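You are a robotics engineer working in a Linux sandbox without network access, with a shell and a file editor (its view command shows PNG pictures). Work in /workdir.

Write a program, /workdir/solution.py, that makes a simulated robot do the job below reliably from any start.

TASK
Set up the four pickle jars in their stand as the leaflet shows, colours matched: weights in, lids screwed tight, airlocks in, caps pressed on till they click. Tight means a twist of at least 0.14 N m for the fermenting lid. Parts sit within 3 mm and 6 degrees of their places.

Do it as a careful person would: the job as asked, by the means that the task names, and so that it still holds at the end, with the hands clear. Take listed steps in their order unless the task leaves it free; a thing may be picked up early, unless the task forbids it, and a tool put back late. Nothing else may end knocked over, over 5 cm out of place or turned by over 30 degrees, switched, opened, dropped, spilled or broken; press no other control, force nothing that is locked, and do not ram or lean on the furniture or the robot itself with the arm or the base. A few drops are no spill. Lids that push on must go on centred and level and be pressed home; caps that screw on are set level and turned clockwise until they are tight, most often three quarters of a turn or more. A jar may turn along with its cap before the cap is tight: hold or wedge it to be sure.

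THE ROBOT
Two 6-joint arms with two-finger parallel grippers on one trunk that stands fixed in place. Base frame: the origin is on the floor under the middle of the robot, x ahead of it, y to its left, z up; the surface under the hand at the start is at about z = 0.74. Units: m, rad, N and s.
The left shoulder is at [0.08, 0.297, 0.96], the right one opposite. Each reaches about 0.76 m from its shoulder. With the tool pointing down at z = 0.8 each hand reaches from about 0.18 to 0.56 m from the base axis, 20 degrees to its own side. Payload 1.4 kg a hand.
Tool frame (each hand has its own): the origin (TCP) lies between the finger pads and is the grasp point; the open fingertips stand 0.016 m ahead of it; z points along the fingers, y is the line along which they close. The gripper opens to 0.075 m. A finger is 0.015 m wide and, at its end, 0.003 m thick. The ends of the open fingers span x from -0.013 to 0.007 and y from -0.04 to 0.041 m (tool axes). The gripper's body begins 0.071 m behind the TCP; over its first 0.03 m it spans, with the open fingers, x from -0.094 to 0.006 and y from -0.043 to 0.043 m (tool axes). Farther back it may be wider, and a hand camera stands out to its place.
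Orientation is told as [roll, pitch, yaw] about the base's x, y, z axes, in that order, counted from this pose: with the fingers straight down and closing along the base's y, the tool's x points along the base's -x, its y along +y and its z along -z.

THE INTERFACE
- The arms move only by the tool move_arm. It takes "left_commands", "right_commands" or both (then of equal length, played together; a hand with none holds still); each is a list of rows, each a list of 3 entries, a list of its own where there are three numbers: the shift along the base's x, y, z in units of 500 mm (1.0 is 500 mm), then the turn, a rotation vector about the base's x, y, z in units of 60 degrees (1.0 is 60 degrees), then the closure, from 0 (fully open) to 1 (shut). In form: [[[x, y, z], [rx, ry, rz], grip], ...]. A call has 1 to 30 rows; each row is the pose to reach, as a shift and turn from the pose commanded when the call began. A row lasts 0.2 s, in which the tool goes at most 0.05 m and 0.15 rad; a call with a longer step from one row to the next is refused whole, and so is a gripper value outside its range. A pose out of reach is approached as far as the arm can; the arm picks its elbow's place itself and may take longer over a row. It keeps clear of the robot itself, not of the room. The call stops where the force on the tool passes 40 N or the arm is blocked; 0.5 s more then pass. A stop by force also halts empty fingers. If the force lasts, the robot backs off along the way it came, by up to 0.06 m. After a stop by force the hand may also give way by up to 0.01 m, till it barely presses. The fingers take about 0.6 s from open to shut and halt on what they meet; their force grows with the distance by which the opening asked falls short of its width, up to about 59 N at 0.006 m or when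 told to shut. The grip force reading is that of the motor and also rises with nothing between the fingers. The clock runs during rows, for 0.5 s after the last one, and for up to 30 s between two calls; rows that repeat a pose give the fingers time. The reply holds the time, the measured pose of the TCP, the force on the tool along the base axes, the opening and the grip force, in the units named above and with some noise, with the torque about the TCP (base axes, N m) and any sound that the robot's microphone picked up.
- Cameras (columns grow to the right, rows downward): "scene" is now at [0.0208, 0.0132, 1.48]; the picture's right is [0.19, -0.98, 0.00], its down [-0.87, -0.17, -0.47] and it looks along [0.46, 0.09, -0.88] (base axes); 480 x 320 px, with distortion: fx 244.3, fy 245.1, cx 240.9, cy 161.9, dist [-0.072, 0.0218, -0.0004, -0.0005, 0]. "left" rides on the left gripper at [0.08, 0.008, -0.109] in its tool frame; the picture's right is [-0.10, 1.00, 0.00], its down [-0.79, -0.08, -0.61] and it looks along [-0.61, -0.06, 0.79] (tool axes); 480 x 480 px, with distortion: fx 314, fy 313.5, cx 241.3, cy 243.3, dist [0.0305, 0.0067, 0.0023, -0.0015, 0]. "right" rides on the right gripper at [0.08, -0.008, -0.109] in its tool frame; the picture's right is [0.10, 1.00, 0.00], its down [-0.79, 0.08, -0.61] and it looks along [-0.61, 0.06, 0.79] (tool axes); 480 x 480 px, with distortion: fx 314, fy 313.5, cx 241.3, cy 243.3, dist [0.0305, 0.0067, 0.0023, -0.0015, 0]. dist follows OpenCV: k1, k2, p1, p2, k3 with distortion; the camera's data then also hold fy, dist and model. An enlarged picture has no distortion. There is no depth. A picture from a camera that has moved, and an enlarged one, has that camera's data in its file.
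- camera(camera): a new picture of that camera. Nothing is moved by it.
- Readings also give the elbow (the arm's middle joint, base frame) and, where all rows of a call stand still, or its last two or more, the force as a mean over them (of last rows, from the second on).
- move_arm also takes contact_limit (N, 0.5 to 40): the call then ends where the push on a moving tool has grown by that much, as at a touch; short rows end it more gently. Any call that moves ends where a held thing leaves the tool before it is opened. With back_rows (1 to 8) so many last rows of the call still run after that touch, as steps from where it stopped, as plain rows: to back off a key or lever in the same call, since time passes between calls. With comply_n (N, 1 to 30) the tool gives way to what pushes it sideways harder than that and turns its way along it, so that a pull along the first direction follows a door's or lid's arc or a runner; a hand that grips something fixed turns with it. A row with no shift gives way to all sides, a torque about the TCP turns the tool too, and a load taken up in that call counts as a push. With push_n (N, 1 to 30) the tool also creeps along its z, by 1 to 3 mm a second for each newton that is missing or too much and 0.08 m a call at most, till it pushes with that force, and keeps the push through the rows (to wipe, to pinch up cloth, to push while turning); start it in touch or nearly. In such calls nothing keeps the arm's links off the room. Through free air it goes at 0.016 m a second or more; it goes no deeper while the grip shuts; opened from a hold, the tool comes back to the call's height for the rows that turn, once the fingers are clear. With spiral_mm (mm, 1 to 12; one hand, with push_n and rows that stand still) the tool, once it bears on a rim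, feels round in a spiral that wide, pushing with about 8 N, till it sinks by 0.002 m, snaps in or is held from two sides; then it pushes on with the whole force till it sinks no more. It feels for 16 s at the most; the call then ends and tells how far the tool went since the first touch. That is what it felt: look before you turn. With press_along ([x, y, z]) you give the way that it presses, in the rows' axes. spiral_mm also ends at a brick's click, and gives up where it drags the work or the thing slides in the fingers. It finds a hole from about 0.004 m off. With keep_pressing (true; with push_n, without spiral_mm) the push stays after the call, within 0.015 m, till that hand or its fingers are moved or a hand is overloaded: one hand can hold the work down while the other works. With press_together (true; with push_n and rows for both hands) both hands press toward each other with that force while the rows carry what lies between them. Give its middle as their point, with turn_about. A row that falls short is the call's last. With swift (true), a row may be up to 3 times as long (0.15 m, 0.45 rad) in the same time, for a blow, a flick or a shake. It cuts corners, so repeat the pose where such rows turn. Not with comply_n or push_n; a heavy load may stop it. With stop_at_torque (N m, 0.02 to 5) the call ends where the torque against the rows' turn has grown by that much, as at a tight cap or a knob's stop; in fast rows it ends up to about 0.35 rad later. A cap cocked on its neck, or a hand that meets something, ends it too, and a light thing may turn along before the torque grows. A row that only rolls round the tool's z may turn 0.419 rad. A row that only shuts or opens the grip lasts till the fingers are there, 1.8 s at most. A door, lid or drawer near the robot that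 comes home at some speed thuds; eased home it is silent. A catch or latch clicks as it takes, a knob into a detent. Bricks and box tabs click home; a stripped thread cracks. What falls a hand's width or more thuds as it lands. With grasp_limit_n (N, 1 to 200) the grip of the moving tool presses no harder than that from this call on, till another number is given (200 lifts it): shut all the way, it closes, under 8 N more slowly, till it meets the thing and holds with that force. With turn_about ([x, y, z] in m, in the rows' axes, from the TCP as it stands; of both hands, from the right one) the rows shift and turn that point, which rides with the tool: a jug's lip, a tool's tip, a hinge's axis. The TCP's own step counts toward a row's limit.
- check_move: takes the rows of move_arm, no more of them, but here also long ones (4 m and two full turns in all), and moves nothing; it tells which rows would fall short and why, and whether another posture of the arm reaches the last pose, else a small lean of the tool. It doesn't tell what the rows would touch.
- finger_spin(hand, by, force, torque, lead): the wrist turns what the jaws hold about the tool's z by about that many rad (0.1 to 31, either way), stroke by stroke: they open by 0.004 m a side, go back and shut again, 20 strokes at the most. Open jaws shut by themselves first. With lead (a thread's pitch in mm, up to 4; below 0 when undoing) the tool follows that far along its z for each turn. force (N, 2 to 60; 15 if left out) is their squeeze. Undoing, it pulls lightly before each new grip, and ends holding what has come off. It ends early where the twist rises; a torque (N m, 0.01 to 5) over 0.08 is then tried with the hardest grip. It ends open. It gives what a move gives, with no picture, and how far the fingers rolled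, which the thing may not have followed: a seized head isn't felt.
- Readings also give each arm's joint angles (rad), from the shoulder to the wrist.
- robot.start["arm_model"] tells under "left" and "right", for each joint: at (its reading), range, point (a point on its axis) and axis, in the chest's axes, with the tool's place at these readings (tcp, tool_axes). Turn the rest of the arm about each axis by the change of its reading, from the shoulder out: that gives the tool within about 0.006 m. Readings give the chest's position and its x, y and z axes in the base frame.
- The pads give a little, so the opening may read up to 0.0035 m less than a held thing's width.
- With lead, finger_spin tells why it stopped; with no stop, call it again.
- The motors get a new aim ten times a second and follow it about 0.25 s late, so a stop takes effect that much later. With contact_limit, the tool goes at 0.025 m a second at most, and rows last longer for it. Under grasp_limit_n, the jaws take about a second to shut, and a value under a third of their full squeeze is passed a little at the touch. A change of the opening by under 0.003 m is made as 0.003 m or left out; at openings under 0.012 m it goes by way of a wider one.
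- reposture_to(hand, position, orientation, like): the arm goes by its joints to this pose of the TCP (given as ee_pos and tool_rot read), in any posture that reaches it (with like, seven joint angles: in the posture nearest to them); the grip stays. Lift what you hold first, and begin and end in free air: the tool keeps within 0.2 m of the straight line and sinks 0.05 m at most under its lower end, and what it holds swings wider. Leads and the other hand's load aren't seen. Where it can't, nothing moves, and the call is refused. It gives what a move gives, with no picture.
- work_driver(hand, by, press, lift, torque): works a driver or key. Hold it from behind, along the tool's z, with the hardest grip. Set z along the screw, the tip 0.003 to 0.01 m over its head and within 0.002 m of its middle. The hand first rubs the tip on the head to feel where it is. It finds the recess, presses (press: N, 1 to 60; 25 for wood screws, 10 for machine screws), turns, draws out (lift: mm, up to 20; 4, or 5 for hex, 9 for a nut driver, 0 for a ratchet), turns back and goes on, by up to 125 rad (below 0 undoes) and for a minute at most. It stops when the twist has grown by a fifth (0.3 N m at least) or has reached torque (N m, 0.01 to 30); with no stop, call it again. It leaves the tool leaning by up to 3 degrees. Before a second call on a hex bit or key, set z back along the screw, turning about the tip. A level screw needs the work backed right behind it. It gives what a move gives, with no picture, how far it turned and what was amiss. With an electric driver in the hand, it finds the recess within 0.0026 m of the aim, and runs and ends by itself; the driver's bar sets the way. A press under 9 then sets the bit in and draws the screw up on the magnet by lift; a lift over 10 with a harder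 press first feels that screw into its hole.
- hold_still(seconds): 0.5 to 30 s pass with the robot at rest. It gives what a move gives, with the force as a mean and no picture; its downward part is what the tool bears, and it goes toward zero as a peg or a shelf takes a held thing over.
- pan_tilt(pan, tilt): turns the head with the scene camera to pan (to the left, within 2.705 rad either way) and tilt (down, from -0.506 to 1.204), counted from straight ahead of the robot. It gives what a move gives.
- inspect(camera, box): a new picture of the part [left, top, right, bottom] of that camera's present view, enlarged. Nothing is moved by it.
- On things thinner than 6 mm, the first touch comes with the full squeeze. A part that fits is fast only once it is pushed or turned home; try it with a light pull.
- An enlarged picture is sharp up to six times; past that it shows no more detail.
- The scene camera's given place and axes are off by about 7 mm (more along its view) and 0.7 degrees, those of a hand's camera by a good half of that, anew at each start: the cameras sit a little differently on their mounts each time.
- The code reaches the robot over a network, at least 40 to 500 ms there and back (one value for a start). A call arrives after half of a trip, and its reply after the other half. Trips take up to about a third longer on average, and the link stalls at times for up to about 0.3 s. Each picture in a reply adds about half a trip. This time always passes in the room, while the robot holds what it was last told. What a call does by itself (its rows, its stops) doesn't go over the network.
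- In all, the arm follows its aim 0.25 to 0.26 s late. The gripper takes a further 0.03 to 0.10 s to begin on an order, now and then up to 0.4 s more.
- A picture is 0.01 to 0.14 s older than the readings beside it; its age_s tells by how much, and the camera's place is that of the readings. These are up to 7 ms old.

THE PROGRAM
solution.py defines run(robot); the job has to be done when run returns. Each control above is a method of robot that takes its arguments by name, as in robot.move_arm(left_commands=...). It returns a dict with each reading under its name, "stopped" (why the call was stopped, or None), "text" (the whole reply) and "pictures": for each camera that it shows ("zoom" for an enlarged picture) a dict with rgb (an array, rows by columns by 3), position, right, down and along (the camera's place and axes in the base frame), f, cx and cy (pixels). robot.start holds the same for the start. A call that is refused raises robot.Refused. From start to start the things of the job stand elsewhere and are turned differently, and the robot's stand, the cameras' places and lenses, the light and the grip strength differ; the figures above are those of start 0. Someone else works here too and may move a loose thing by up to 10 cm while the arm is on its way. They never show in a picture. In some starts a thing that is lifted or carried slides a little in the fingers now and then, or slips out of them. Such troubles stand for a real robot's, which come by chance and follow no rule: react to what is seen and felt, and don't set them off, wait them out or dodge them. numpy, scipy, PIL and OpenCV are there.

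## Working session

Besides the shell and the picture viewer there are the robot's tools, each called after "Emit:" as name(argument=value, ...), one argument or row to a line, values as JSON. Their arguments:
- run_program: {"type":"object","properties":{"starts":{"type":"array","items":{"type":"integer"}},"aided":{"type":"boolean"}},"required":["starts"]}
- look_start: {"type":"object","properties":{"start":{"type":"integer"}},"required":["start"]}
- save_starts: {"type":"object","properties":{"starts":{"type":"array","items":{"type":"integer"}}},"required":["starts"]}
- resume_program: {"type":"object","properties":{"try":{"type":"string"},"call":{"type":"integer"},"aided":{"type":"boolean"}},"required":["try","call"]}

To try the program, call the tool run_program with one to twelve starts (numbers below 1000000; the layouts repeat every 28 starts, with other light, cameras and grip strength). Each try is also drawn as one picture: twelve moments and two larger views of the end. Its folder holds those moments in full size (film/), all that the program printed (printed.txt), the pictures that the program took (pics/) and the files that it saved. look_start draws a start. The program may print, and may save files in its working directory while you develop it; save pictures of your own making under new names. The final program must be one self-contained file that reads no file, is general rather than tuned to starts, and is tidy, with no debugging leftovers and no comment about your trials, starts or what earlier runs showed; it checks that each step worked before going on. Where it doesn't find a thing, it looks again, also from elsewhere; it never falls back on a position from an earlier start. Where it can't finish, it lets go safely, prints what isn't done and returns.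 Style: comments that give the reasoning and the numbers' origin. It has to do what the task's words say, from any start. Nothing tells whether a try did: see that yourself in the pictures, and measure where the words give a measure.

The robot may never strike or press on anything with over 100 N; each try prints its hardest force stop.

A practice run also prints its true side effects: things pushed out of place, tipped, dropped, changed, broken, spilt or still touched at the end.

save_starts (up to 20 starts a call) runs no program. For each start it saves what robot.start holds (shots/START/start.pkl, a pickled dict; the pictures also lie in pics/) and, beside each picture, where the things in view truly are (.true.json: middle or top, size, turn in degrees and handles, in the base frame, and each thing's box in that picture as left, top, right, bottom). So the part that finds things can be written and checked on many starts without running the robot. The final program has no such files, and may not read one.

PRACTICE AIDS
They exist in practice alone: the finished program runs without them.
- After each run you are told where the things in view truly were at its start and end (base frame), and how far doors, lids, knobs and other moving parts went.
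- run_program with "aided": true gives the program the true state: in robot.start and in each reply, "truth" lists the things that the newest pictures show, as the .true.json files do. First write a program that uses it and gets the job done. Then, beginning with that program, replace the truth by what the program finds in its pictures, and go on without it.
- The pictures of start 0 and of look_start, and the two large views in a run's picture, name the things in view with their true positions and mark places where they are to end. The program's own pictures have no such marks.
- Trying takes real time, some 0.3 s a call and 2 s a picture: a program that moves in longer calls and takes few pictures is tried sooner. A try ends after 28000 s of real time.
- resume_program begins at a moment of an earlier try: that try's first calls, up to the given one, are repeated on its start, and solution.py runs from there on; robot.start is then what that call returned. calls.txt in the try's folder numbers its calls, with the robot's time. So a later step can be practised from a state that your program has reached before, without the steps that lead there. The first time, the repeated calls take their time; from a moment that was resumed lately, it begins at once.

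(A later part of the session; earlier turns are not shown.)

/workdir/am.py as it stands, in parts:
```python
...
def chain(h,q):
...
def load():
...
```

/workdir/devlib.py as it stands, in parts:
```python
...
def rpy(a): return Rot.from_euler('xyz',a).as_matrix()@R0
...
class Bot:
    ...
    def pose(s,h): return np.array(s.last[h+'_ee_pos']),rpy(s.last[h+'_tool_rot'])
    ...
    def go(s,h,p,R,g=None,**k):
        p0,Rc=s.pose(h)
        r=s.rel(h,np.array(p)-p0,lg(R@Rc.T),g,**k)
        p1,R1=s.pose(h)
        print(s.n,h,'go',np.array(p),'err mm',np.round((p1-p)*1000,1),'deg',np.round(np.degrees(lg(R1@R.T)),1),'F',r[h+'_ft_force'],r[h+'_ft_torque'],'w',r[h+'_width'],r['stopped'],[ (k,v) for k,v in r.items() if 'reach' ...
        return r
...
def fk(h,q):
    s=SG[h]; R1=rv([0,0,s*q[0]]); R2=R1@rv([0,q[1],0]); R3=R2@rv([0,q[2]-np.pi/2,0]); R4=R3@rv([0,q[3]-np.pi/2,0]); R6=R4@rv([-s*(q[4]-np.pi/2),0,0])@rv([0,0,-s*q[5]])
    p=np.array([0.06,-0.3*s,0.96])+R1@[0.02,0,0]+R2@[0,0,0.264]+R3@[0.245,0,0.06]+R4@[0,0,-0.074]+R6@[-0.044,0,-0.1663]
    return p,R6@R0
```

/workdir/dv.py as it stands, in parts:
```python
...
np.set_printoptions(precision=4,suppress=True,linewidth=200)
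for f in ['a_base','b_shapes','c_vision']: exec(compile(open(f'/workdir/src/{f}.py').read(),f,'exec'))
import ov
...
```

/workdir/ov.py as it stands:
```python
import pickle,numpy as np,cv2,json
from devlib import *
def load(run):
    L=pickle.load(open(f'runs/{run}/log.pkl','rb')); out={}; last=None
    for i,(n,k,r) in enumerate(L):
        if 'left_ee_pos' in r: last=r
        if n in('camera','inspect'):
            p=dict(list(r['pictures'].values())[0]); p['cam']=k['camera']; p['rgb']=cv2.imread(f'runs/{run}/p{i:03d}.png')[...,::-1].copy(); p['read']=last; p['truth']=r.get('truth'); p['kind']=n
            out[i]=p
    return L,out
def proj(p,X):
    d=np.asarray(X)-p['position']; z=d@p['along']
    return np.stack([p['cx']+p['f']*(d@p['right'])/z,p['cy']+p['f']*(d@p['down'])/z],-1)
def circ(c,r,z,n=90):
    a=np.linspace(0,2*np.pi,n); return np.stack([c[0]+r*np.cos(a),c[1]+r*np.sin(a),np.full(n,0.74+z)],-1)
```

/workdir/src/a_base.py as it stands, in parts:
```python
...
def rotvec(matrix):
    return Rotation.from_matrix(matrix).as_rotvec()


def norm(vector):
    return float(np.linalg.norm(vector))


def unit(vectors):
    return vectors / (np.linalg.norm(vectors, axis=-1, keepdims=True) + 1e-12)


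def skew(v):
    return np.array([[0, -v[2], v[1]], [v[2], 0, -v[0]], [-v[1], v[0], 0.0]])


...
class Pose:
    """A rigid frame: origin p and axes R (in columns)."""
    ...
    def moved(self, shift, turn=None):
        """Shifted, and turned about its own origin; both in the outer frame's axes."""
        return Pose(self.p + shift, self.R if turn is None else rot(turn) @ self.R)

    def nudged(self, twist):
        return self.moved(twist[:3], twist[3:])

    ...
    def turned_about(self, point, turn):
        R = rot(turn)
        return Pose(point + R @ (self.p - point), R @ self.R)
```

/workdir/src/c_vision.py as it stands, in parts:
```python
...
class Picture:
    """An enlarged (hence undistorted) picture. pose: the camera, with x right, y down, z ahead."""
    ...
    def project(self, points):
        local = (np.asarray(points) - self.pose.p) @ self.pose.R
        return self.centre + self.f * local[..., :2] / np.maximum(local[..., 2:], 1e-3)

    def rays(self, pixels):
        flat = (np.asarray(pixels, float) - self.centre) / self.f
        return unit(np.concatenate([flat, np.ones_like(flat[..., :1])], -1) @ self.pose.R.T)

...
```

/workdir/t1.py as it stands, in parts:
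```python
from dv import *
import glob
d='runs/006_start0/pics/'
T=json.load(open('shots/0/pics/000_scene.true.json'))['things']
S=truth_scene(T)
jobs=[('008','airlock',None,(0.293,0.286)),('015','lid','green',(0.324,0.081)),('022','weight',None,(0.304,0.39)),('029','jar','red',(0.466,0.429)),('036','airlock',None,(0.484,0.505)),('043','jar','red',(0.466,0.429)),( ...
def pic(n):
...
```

View /workdir/tmp/m.png

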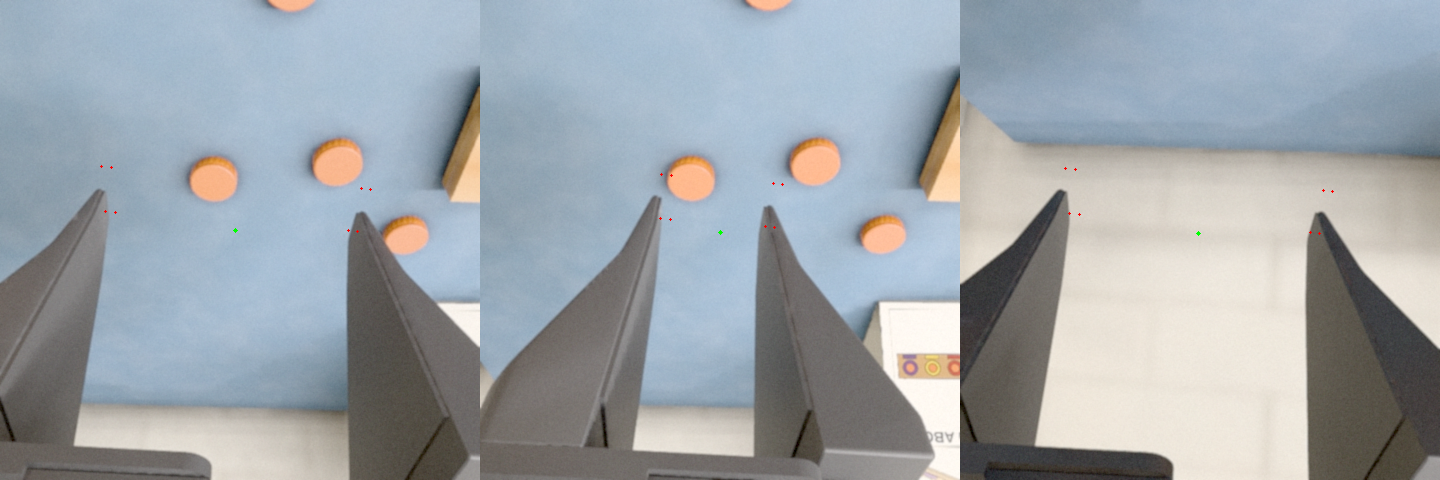

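```bash
cd /workdir; cat > t3.py <<'E'
from dv import *
from devlib import rpy
def tips(p,tool,w):
    out=[]
    g=cv2.GaussianBlur(p.rgb.astype(np.float32).max(2),(0,0),0.7)
    for s in(1,-1):
        a,b=p.project(tool([[0,s*(w/2+0.0013),0.016],[0,s*(w/2+0.005),-0.02]]))
        d=unit(a-b); n=d[::-1]*[1,-1]; k=p.f/0.1476*1e-3
        al=np.arange(-14,14,0.1); ac=np.arange(-12,12,0.1)
        at=a+k*(al[:,None,None]*d+ac[None,:,None]*n)
        v=cv2.remap(g,at.astype(np.float32),None,cv2.INTER_LINEAR)
        lo,hi=np.percentile(v[:30],15),np.median(v[-60:])
        m=(v<(lo+hi)/2).astype(np.uint8)
        n_,lab=cv2.connectedComponents(m); l=np.bincount(lab[0][lab[0]>0]).argmax() if m[0].any() else -1
        r,c=np.nonzero(lab==l)
        if not len(r): return None
        sel=r>r.max()-15
        out.append(at[r[sel],c[sel]].mean(0))
    return np.array(out)
if __name__=='__main__':
  for h in('left','right'):
    A=[]
    for i in range(28):
        S=pickle.load(open(f'shots/{i}/start.pkl','rb')); d=dict(S['pictures'][h])
        K=np.array([[d['f'],0,d['cx']],[0,d['fy'],d['cy']],[0,0,1]]); K2=K.copy(); K2[1,1]=d['f']
        d['rgb']=cv2.undistort(np.ascontiguousarray(d['rgb']),K,np.array(d['dist']),None,K2)
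        p=Picture(d); tool=Pose(S[h+'_ee_pos'],rpy(S[h+'_tool_rot'])); w=S[h+'_width']
        t=tips(p,tool,w)
        if t is None: continue
        r=p.rays(t)@tool.R; o=tool.inv()(p.pose.p)
        M=np.c_[r[0],-r[1]]; l=np.linalg.lstsq(M,[0,w+0.0027,0],rcond=None)[0]
        A.append(np.r_[o+(r[0]*l[0]+r[1]*l[1])/2,M@l-[0,w+0.0027,0],o,rotvec(tool.R.T@p.pose.R)])
    A=np.array(A)*1e3; print(h,len(A),'\n med',np.median(A,0),'\n mad',1.48*np.median(abs(A-np.median(A,0)),0)); print(np.round(A[:,:3].T,0))
E
python3 t3.py
```

```text
left 28 
 med [   3.548     1.3843   18.2051    0.1146   -0.0027    0.0695   80.1015    7.7588 -108.3313 -496.2851 -547.4718 1601.5505] 
 mad [4.4839 4.3773 5.4388 0.6131 0.0039 0.3744 0.3046 0.4252 0.1687 1.1086 1.0683 0.9637]
[[  7.   4.   6.   5. -13. -11.   8.   8. -13.   5.   1. -18.   4.   3.   9.  10.   3.   4. -22.   9.   4.  -1.  11.   1.   3.   2.   3. -14.]
 [ -3.  -0.   4.  -4.   7.   8.   1.   1.   7.   4.  -2.   8.   5.   2.   4.   1.  -0.  -0.   7.   3.   1.  -2.   5.  -1.  -4.  -0.  -4.   7.]
 [ 16.  14.  17.  16.  41.  37.  20.  14.  35.  19.  24.  54.  19.  21.  19.  11.  21.  19.  52.  16.  17.  18.   9.  11.  12.  14.  17.  53.]]
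right 28 
 med [   4.4461    1.5751   17.1545   -0.3621   -0.0064   -0.228    79.7008   -7.5282 -108.7588 -533.7968 -484.0279 1415.6135] 
 mad [6.9229 3.2568 6.5551 0.7446 0.0089 0.462  1.4762 1.1501 0.2265 1.0417 0.99   0.6453]
[[-44.   3.  11.  13.  -1. -35.   6.   4.  13.   6. -41.   4.   3.   0.   9. -13.  11. -15.   5.  -9.   6.   2.   5. -15.  11.   6.   6.   9.]
 [  3.  -0.  -2.   2.   6.   3.   2.  -2.  -1.  -1.   3.   1.   0.   3.  -4.  10.   3.   6.  -4.   8.   2.  -3.   1.   6.  -4.   4.   0.  -3.]
 [ 97.  22.   7.  17.  24.  65.  11.  15.  17.  17.  83.  22.  17.  18.  14.  41.  12.  39.  17.  43.  18.  16.  16.  35.  12.  15.  21.  16.]]
```

```bash
cd /workdir
cat > src/d_model.py <<'E'


# ------------------------------------------------------------------------------------------------
# The arm's geometry. Lengths and ranges are those of robot.start["arm_model"], without its idle
# third joint: shoulder yaw, shoulder pitch, elbow, wrist pitch, wrist yaw, roll.
# ------------------------------------------------------------------------------------------------

SIDE = {"left": -1, "right": 1}
SHOULDER_AHEAD, UPPER_ARM, FOREARM, WRIST_DROP = 0.02, 0.264, np.array([0.245, 0, 0.06]), 0.074
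WRIST_IN_TOOL = np.array([-0.044, 0, -0.1663])
# A margin is kept to each end of travel, and to the stretched elbow (0.24 rad).
JOINT_LOW, JOINT_HIGH = np.array([-2.4, -1.4, 0.5, -1.4, 0.2, -1.95]), np.array([2.4, 1.95, 2.9, 1.5, 2.94, 1.95])
MASSES = np.array([1.25, 0.6, 0.75, 0.6])  # kg, lumped at elbow, wrist pitch, wrist yaw and hand
FULL_WIDTH = 0.075
FINGERTIP = np.array([0.0055, 0.00135, 0.016])  # its y counts from the finger's inner face


def about(axis, angle):
    """A turn about the x, y or z axis (0, 1, 2)."""
    R = np.eye(3)
    i, j = (axis + 1) % 3, (axis + 2) % 3
    R[i, i] = R[j, j] = np.cos(angle)
    R[j, i] = np.sin(angle)
    R[i, j] = -R[j, i]
    return R


def yaw_axis(hand):
    return np.array([0.06, -0.3 * SIDE[hand], 0.96])


class Posture:
    """Where the joints and the tool are at these joint angles."""

    def __init__(self, hand, q):
        s = SIDE[hand]
        yawed = about(2, s * q[0])
        upper = yawed @ about(1, q[1])
        fore = upper @ about(1, q[2] - np.pi / 2)
        pitched = fore @ about(1, q[3] - np.pi / 2)
        swung = pitched @ about(0, -s * (q[4] - np.pi / 2))
        self.points = np.cumsum([yaw_axis(hand), yawed[:, 0] * SHOULDER_AHEAD, upper[:, 2] * UPPER_ARM,
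                                 fore @ FOREARM, -pitched[:, 2] * WRIST_DROP, np.zeros(3)], axis=0)
        self.axes = np.array([s * UP] + [yawed[:, 1]] * 3 + [-s * pitched[:, 0], -s * swung[:, 2]])
        R = swung @ about(2, -s * q[5]) @ TOOL_DOWN
        self.tool = Pose(self.points[5] - R @ WRIST_IN_TOOL, R)

    def slopes(self, point):
        """The twist at a point of the tool for a radian of each joint (in columns)."""
        return np.vstack([np.cross(self.axes, point - self.points).T, self.axes.T])

    def gravity(self, load):
        """Gravity's torque about each joint, with a load (N) at the TCP."""
        places = np.vstack([self.points[2:5], (self.points[5] + self.tool.p) / 2, self.tool.p])
        beyond = np.arange(6)[:, None] <= np.array([1, 2, 3, 5, 5])
        levers = ((places - self.points[:, None]) * (beyond * np.r_[9.81 * MASSES, load])[..., None]).sum(1)
        return self.axes[:, 1] * levers[:, 0] - self.axes[:, 0] * levers[:, 1]


def joints_for(hand, tool):
    """The joint angles, elbow up, that give this pose; a pose too far away stretches the elbow."""
    s = SIDE[hand]
    wrist = tool(WRIST_IN_TOOL) - yaw_axis(hand)
    yaw = np.arctan2(wrist[1], wrist[0])
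    R = about(2, -yaw) @ tool.R
    sway, pitch = np.arcsin(np.clip(R[1, 2], -1, 1)), np.arctan2(-R[0, 2], -R[2, 2])
    out = np.hypot(*wrist[:2]) - SHOULDER_AHEAD + WRIST_DROP * np.sin(pitch)
    up = wrist[2] + WRIST_DROP * np.cos(pitch)
    fore = norm(FOREARM)
    bend = np.arccos(np.clip((out ** 2 + up ** 2 - UPPER_ARM ** 2 - fore ** 2) / (2 * UPPER_ARM * fore), -1, 1))
    shoulder = np.arctan2(out, up) - np.arctan2(fore * np.sin(bend), UPPER_ARM + fore * np.cos(bend))
    elbow = bend + np.arctan2(FOREARM[2], FOREARM[0])
    rest = about(0, -sway) @ about(1, -pitch) @ R @ TOOL_DOWN
    return np.array([s * yaw, shoulder, elbow, pitch + np.pi - shoulder - elbow, np.pi / 2 - s * sway,
                     -s * np.arctan2(rest[1, 0], rest[0, 0])])


def leaning(heading, tilt):
    """Tool axes with the fingers closing level, and leaning by tilt from straight down toward heading."""
    return about(2, heading) @ about(1, -tilt) @ TOOL_DOWN


def lattice(xs, ys, zs):
    return np.array(list(itertools.product(xs, ys, zs)), float)


def finger_points(width, side, margin=0.0):
    """Points along the edges of one finger, a wedge that grows from its tip, in the tool's frame."""
    rings = []
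    for z in (0.016 + margin, 0.004, -0.008, -0.02, -0.033, -0.046, -0.06):
        part = min(1.0, (0.016 - z) / 0.076)
        xs = np.linspace(0.001 - 0.051 * part - margin, 0.007 + margin, 2 if part < 0.2 else 4)
        rings.append(lattice(xs, side * (width / 2 + np.array([-margin, 0.003 + 0.021 * part + margin])), [z]))
    return np.vstack(rings)


# The gripper's body, the camera, and the camera's bracket, as points on their hulls.
BODY = lattice(np.linspace(-0.094, 0.006, 6), np.linspace(-0.06, 0.06, 7), (-0.066, -0.1))
CAMERA = lattice((0.062, 0.08, 0.098), (-0.026, 0, 0.026), (-0.095, -0.135))
BRACKET = lattice((0.0, 0.02, 0.04), (-0.02, 0.02), (-0.1, -0.14))
LINK_RADIUS = 0.05
E
cat > src/e_world.py <<'E'


# ------------------------------------------------------------------------------------------------
# One Kalman filter holds all that is uncertain: the cameras' mounts, how each arm truly differs
# from its readings, and where each thing is, on the table or in a hand.
# ------------------------------------------------------------------------------------------------

def carried(slopes, offset):
    """Twists of a rigid body (in columns), told at a point that lies offset from the former one."""
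    return np.vstack([slopes[:3] - skew(offset) @ slopes[3:], slopes[3:]])


def both(R):
    return np.kron(np.eye(2), R)


def spread(across, up, tilt, spin=0.0):
    return np.diag(np.square([across, across, up, tilt, tilt, spin]))


class Belief:
    SIZE = 6 + 2 * 30 + 21 * 6  # the head, two arms, the stand and twenty parts

    def __init__(self):
        self.parts, self.used, self.cov = [], 0, np.zeros((self.SIZE, self.SIZE))

    def add(self, part, sigmas):
        slot = slice(self.used, self.used + len(sigmas))
        self.cov[slot, slot] = np.diag(np.square(sigmas))
        self.parts.append(part)
        self.used = slot.stop
        return slot

    def slopes(self, slot, block):
        slopes = np.zeros((len(block), self.SIZE))
        slopes[:, slot] = block
        return slopes

    def fade(self, slot, keep, fresh):
        """Keep that share of each of these errors, and add this covariance."""
        self.cov[slot] *= np.reshape(keep, (-1, 1))
        self.cov[:, slot] *= keep
        self.cov[slot, slot] += fresh

    def update(self, slopes, information, pull):
        """Take in a measurement of slopes @ errors; pull is information @ what was measured."""
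        cross = self.cov @ slopes.T
        gain = cross @ np.linalg.inv(np.eye(len(pull)) + information @ slopes @ cross)
        change = gain @ pull
        self.cov -= gain @ information @ cross.T
        self.cov = (self.cov + self.cov.T) / 2
        for part in self.parts:
            part.correct(change[part.slot])


class Head:
    """The scene camera. The head stays still, so its error is one twist."""
    hand = "scene"

    def __init__(self, belief, data):
        self.belief, self.pose = belief, Picture(data).told
        self.f, self.centre, self.bend = data["f"], np.array([data["cx"], data["cy"]]), data["dist"][:2]
        self.size = np.array(data["rgb"].shape[1::-1])
        self.slot = belief.add(self, [0.008] * 3 + [0.8 * DEG] * 3)
        self.gain = np.ones(3)

    def correct(self, change):
        self.pose = self.pose.nudged(change)

    def view(self):
        return self.pose, self.belief.slopes(self.slot, np.eye(6))

    def box(self, point, zoom):
        """The part of the plain, distorted picture that lies round a point."""
        local = self.pose.inv()(point)
        flat = local[:2] / local[2]
        pixel = self.centre + self.f * flat * np.polyval([self.bend[1], self.bend[0], 1], flat @ flat)
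        half = self.size / (2 * zoom)
        pixel = np.clip(pixel, half, self.size - half)
        return [int(v) for v in np.r_[pixel - half, pixel + half]]


class Thing:
    """local is its pose in the base frame or, while it is held, in the tool's; None while unknown."""

    def __init__(self, belief, kind, colour=None):
        self.belief, self.kind, self.colour = belief, kind, colour
        self.local = self.holder = self.seat = None  # seat: the colour of its place, once it is there
        self.slot = belief.add(self, np.zeros(6))

    def __str__(self):
        return " ".join(filter(None, (self.colour, self.kind)))

    def correct(self, change):
        if self.local is not None:
            self.local = self.local.nudged(change)

    @property
    def pose(self):
        return self.local if self.holder is None else self.holder.tool @ self.local

    def frame(self):
        """Its pose, and how that changes with the errors."""
        if self.holder is None:
            return self.local, self.belief.slopes(self.slot, np.eye(6))
        tool, slopes = self.holder.frame()
        pose = tool @ self.local
        return pose, carried(slopes, pose.p - tool.p) + self.belief.slopes(self.slot, both(tool.R))

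    def put(self, pose, doubt, holder=None):
        """It is now at this pose; doubt is a covariance. Both in the base frame."""
        self.holder, self.local = holder, pose if holder is None else holder.tool.inv() @ pose
        self.loosen(doubt, 0.0)

    def loosen(self, doubt, keep=1.0):
        axes = np.eye(6) if self.holder is None else both(self.holder.tool.R)
        self.belief.fade(self.slot, keep, axes.T @ doubt @ axes)

    def freedom(self, shift):
        """The covariance of the ways it can have moved, by about that much."""
        if self.holder is not None or self.seat is not None:
            return spread(shift, shift, shift / 0.08)
        return sliding(self.kind, self.local, shift)

    @property
    def middle(self):
        return self.pose(UP * HEIGHT.get(self.kind, 0.0) / 2)


def is_lying(pose):
    return abs(pose.z[2]) < 0.7


def sliding(kind, pose, shift):
    """The covariance of a thing that rests on the table; turning shows only on long ones."""
    turns = kind == "stand" or is_lying(pose)
    return spread(shift, 1e-4, 0.1 * DEG, turns * shift / (0.2 if kind == "stand" else 0.03))


class ArmModel:
    """Where a hand truly is. errors: a twist of the arm's base, each joint's offset, its give under
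    torque, and a play that is new whenever that joint has moved. Spreads are from calibration."""
    PLAY = np.array([0.12, 0.07, 0.07, 0.1, 0.1, 0.1]) * DEG

    def __init__(self, belief, hand, reading):
        self.belief, self.hand, self.load, self.gain = belief, hand, 0.0, np.ones(3)
        self.errors = np.zeros(24)
        self.errors[4] = -1.0 * DEG
        self.errors[12:18] = np.array([0, 0.04, 0.08, 0.3, 0.15, 0.15]) * DEG
        sigmas = np.r_[0.012, 0.005, 0.005, np.array([0.4, 0.5, 0.4, 0.6, 0.6, 0.6, 2.8, 2.8, 2.8]) * DEG,
                       0.6 * self.errors[12:18], self.PLAY, [0.004] * 3, [0.4 * DEG] * 3]
        self.slot = belief.add(self, sigmas)
        self.q = joints_for(hand, self.read_pose(reading))
        self.mount = self.read_pose(reading).inv() @ Picture(reading["pictures"][hand]).told
        self.read(reading)

    def read_pose(self, reading):
        R = Rotation.from_euler("xyz", reading[self.hand + "_tool_rot"]).as_matrix()
        return Pose(reading[self.hand + "_ee_pos"], R @ TOOL_DOWN)

    def read(self, reading):
        q = joints_for(self.hand, self.read_pose(reading))
        keep = np.exp(-np.maximum(np.abs(q - self.q) - 0.001, 0) / 0.03)
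        self.errors[18:] *= keep
        start = self.slot.start
        self.belief.fade(slice(start + 18, start + 24), keep, np.diag((1 - keep ** 2) * self.PLAY ** 2))
        self.q, self.width = q, reading[self.hand + "_width"]
        self.force, self.torque = (np.array(reading[self.hand + key]) for key in ("_ft_force", "_ft_torque"))
        self.correct(np.zeros(30))

    def correct(self, change):
        self.errors += change[:24]
        self.mount = self.mount.nudged(change[24:])
        self.base = Pose().turned_about(yaw_axis(self.hand), self.errors[3:6]).moved(self.errors[:3])
        self.posture = Posture(self.hand, self.q + self.deflection(self.q))
        self.tool = self.base @ self.posture.tool

    def deflection(self, q):
        return self.errors[6:12] + self.errors[12:18] * Posture(self.hand, q).gravity(self.load) + self.errors[18:]

    def joints(self, tool):
        """The readings at which the tool truly has this pose, or None if out of reach."""
        q = joints_for(self.hand, self.base.inv() @ tool)
        if q[2] < 0.3:
            return None
        q = q - self.deflection(q)
        return q if (q > JOINT_LOW).all() and (q < JOINT_HIGH).all() else None

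    def frame(self):
        joint = both(self.base.R) @ self.posture.slopes(self.posture.tool.p)
        block = np.c_[carried(np.eye(6), self.tool.p - yaw_axis(self.hand)), joint,
                      joint * self.posture.gravity(self.load), joint, np.zeros((6, 6))]
        return self.tool, self.belief.slopes(self.slot, block)

    def mount_slopes(self, block):
        return self.belief.slopes(slice(self.slot.stop - 6, self.slot.stop), block)

    def view(self):
        tool, slopes = self.frame()
        eye = tool @ self.mount
        return eye, carried(slopes, eye.p - tool.p) + self.mount_slopes(both(tool.R))

    def hulls(self, with_links):
        """Convex parts that may hide things from a camera."""
        parts = [self.tool(finger_points(self.width, side, 0.002)) for side in (1, -1)] + [self.tool(BODY)]
        if with_links:
            ball = LINK_RADIUS * unit(lattice(*[(-1, 0, 1)] * 3))
            joints = np.vstack([self.base(self.posture.points[1:5]), self.tool([-0.044, 0, -0.1])])
            parts += [self.tool(CAMERA), self.tool(BRACKET)]
            parts += [np.vstack([a + ball, b + ball]) for a, b in zip(joints, joints[1:])]
        return parts

    def fingertips(self):
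        return self.tool(FINGERTIP * [[1, 1, 1], [1, -1, 1]] + np.outer([1, -1], [0, self.width / 2, 0]))

    def find_fingertips(self, picture):
        """Pixels of the ends of the two dark fingers, or None."""
        grey = cv2.GaussianBlur(picture.rgb.max(2).astype(np.float32), (0, 0), 0.7)
        steps = np.arange(-0.014, 0.014, 1e-4)
        found = []
        for tip in self.fingertips():
            end, back = picture.project([tip, tip - 0.03 * self.tool.z])
            along = unit(end - back) * picture.f / ((tip - picture.pose.p) @ picture.pose.z)
            at = end + steps[:, None, None] * along + steps[:, None] * along[::-1] * [1, -1]
            patch = cv2.remap(grey, at.astype(np.float32), None, cv2.INTER_LINEAR)
            dark, light = np.percentile(patch[:30], 15), np.median(patch[-60:])
            labels = cv2.connectedComponents((patch < (dark + light) / 2).astype(np.uint8))[1]
            if light < 1.4 * dark or not labels[0].any():
                return None
            rows, columns = np.nonzero(labels == np.bincount(labels[0][labels[0] > 0]).argmax())
            last = rows > rows.max() - 15
            found.append(at[rows[last], columns[last]].mean(0))
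        return np.array(found)

    def calibrate_mount(self, picture, pixels):
        """Fingertips seen at these pixels tie the camera to the fingers."""
        for _ in range(2):  # twice, since the first correction is too large to be linear
            eye = picture.pose = self.view()[0]
            tips = self.fingertips()
            expected = picture.project(tips)
            block = np.zeros((4, 6))
            for i, twist in enumerate(1e-4 * both(self.tool.R).T):
                picture.pose = eye.nudged(twist)
                block[:, i] = (picture.project(tips) - expected).ravel() / 1e-4
            self.belief.update(self.mount_slopes(block), np.eye(4), (pixels - expected).ravel())
E
python3 - <<'E'
import re
s=open('/workdir/dv.py').read()
s=s.replace("for f in ['a_base','b_shapes','c_vision']: exec(compile(open(f'/workdir/src/{f}.py').read(),f,'exec'))",
"import glob\ndef trace(*a):\n    if VERBOSE: print(*a)\nVERBOSE=False\nfor f in sorted(glob.glob('/workdir/src/*.py')): exec(compile(open(f).read(),f,'exec'))")
open('/workdir/dv.py','w').write(s)
E
python3 - <<'E'
from dv import *
import devlib
q=np.array([0.3,0.5,1.4,0.7,1.2,0.5])
for h in SIDE:
    P=Posture(h,q); print(P.tool.p,devlib.fk(h,q)[0],joints_for(h,P.tool),P.gravity(0))
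import am; print(am.chain('right',q)[3])
L,P=ov.load('007_start0')
for h in SIDE:
    A=[]
    for i,d in P.items():
        if d['cam']==h:
            r=d['read']; t=Pose(r[h+'_ee_pos'],devlib.rpy(r[h+'_tool_rot'])); m=t.inv()@Picture(d).told; A.append(np.r_[m.p,rotvec(m.R)])
    r=L[0][2]; t=Pose(r[h+'_ee_pos'],devlib.rpy(r[h+'_tool_rot'])); print(np.mean(A,0)*1e3,np.std(A,0)*1e3,t.inv()(r['pictures'][h]['position']))
E
```

```text
[0.4938 0.0821 0.9597] [0.4938 0.0821 0.9597] [0.3 0.5 1.4 0.7 1.2 0.5] [-0.      9.4107  5.4375  0.6314  0.2015 -0.0673]
[ 0.4938 -0.0821  0.9597] [ 0.4938 -0.0821  0.9597] [0.3 0.5 1.4 0.7 1.2 0.5] [ 0.      9.4107  5.4375  0.6314  0.2015 -0.0673]
[ 0.      9.5799  5.6253  0.7427  0.1697 -0.0153]
[  80.1018    7.7291 -108.4706 -495.3915 -546.3888 1601.344 ] [0.3685 0.2591 0.1656 1.2954 0.8554 0.7583] [ 0.0799  0.0074 -0.1083]
[  78.884    -7.3966 -108.0099 -533.9745 -482.3541 1415.6536] [0.3533 0.7375 0.2574 1.4154 1.0253 0.5414] [ 0.079  -0.0066 -0.1084]
```

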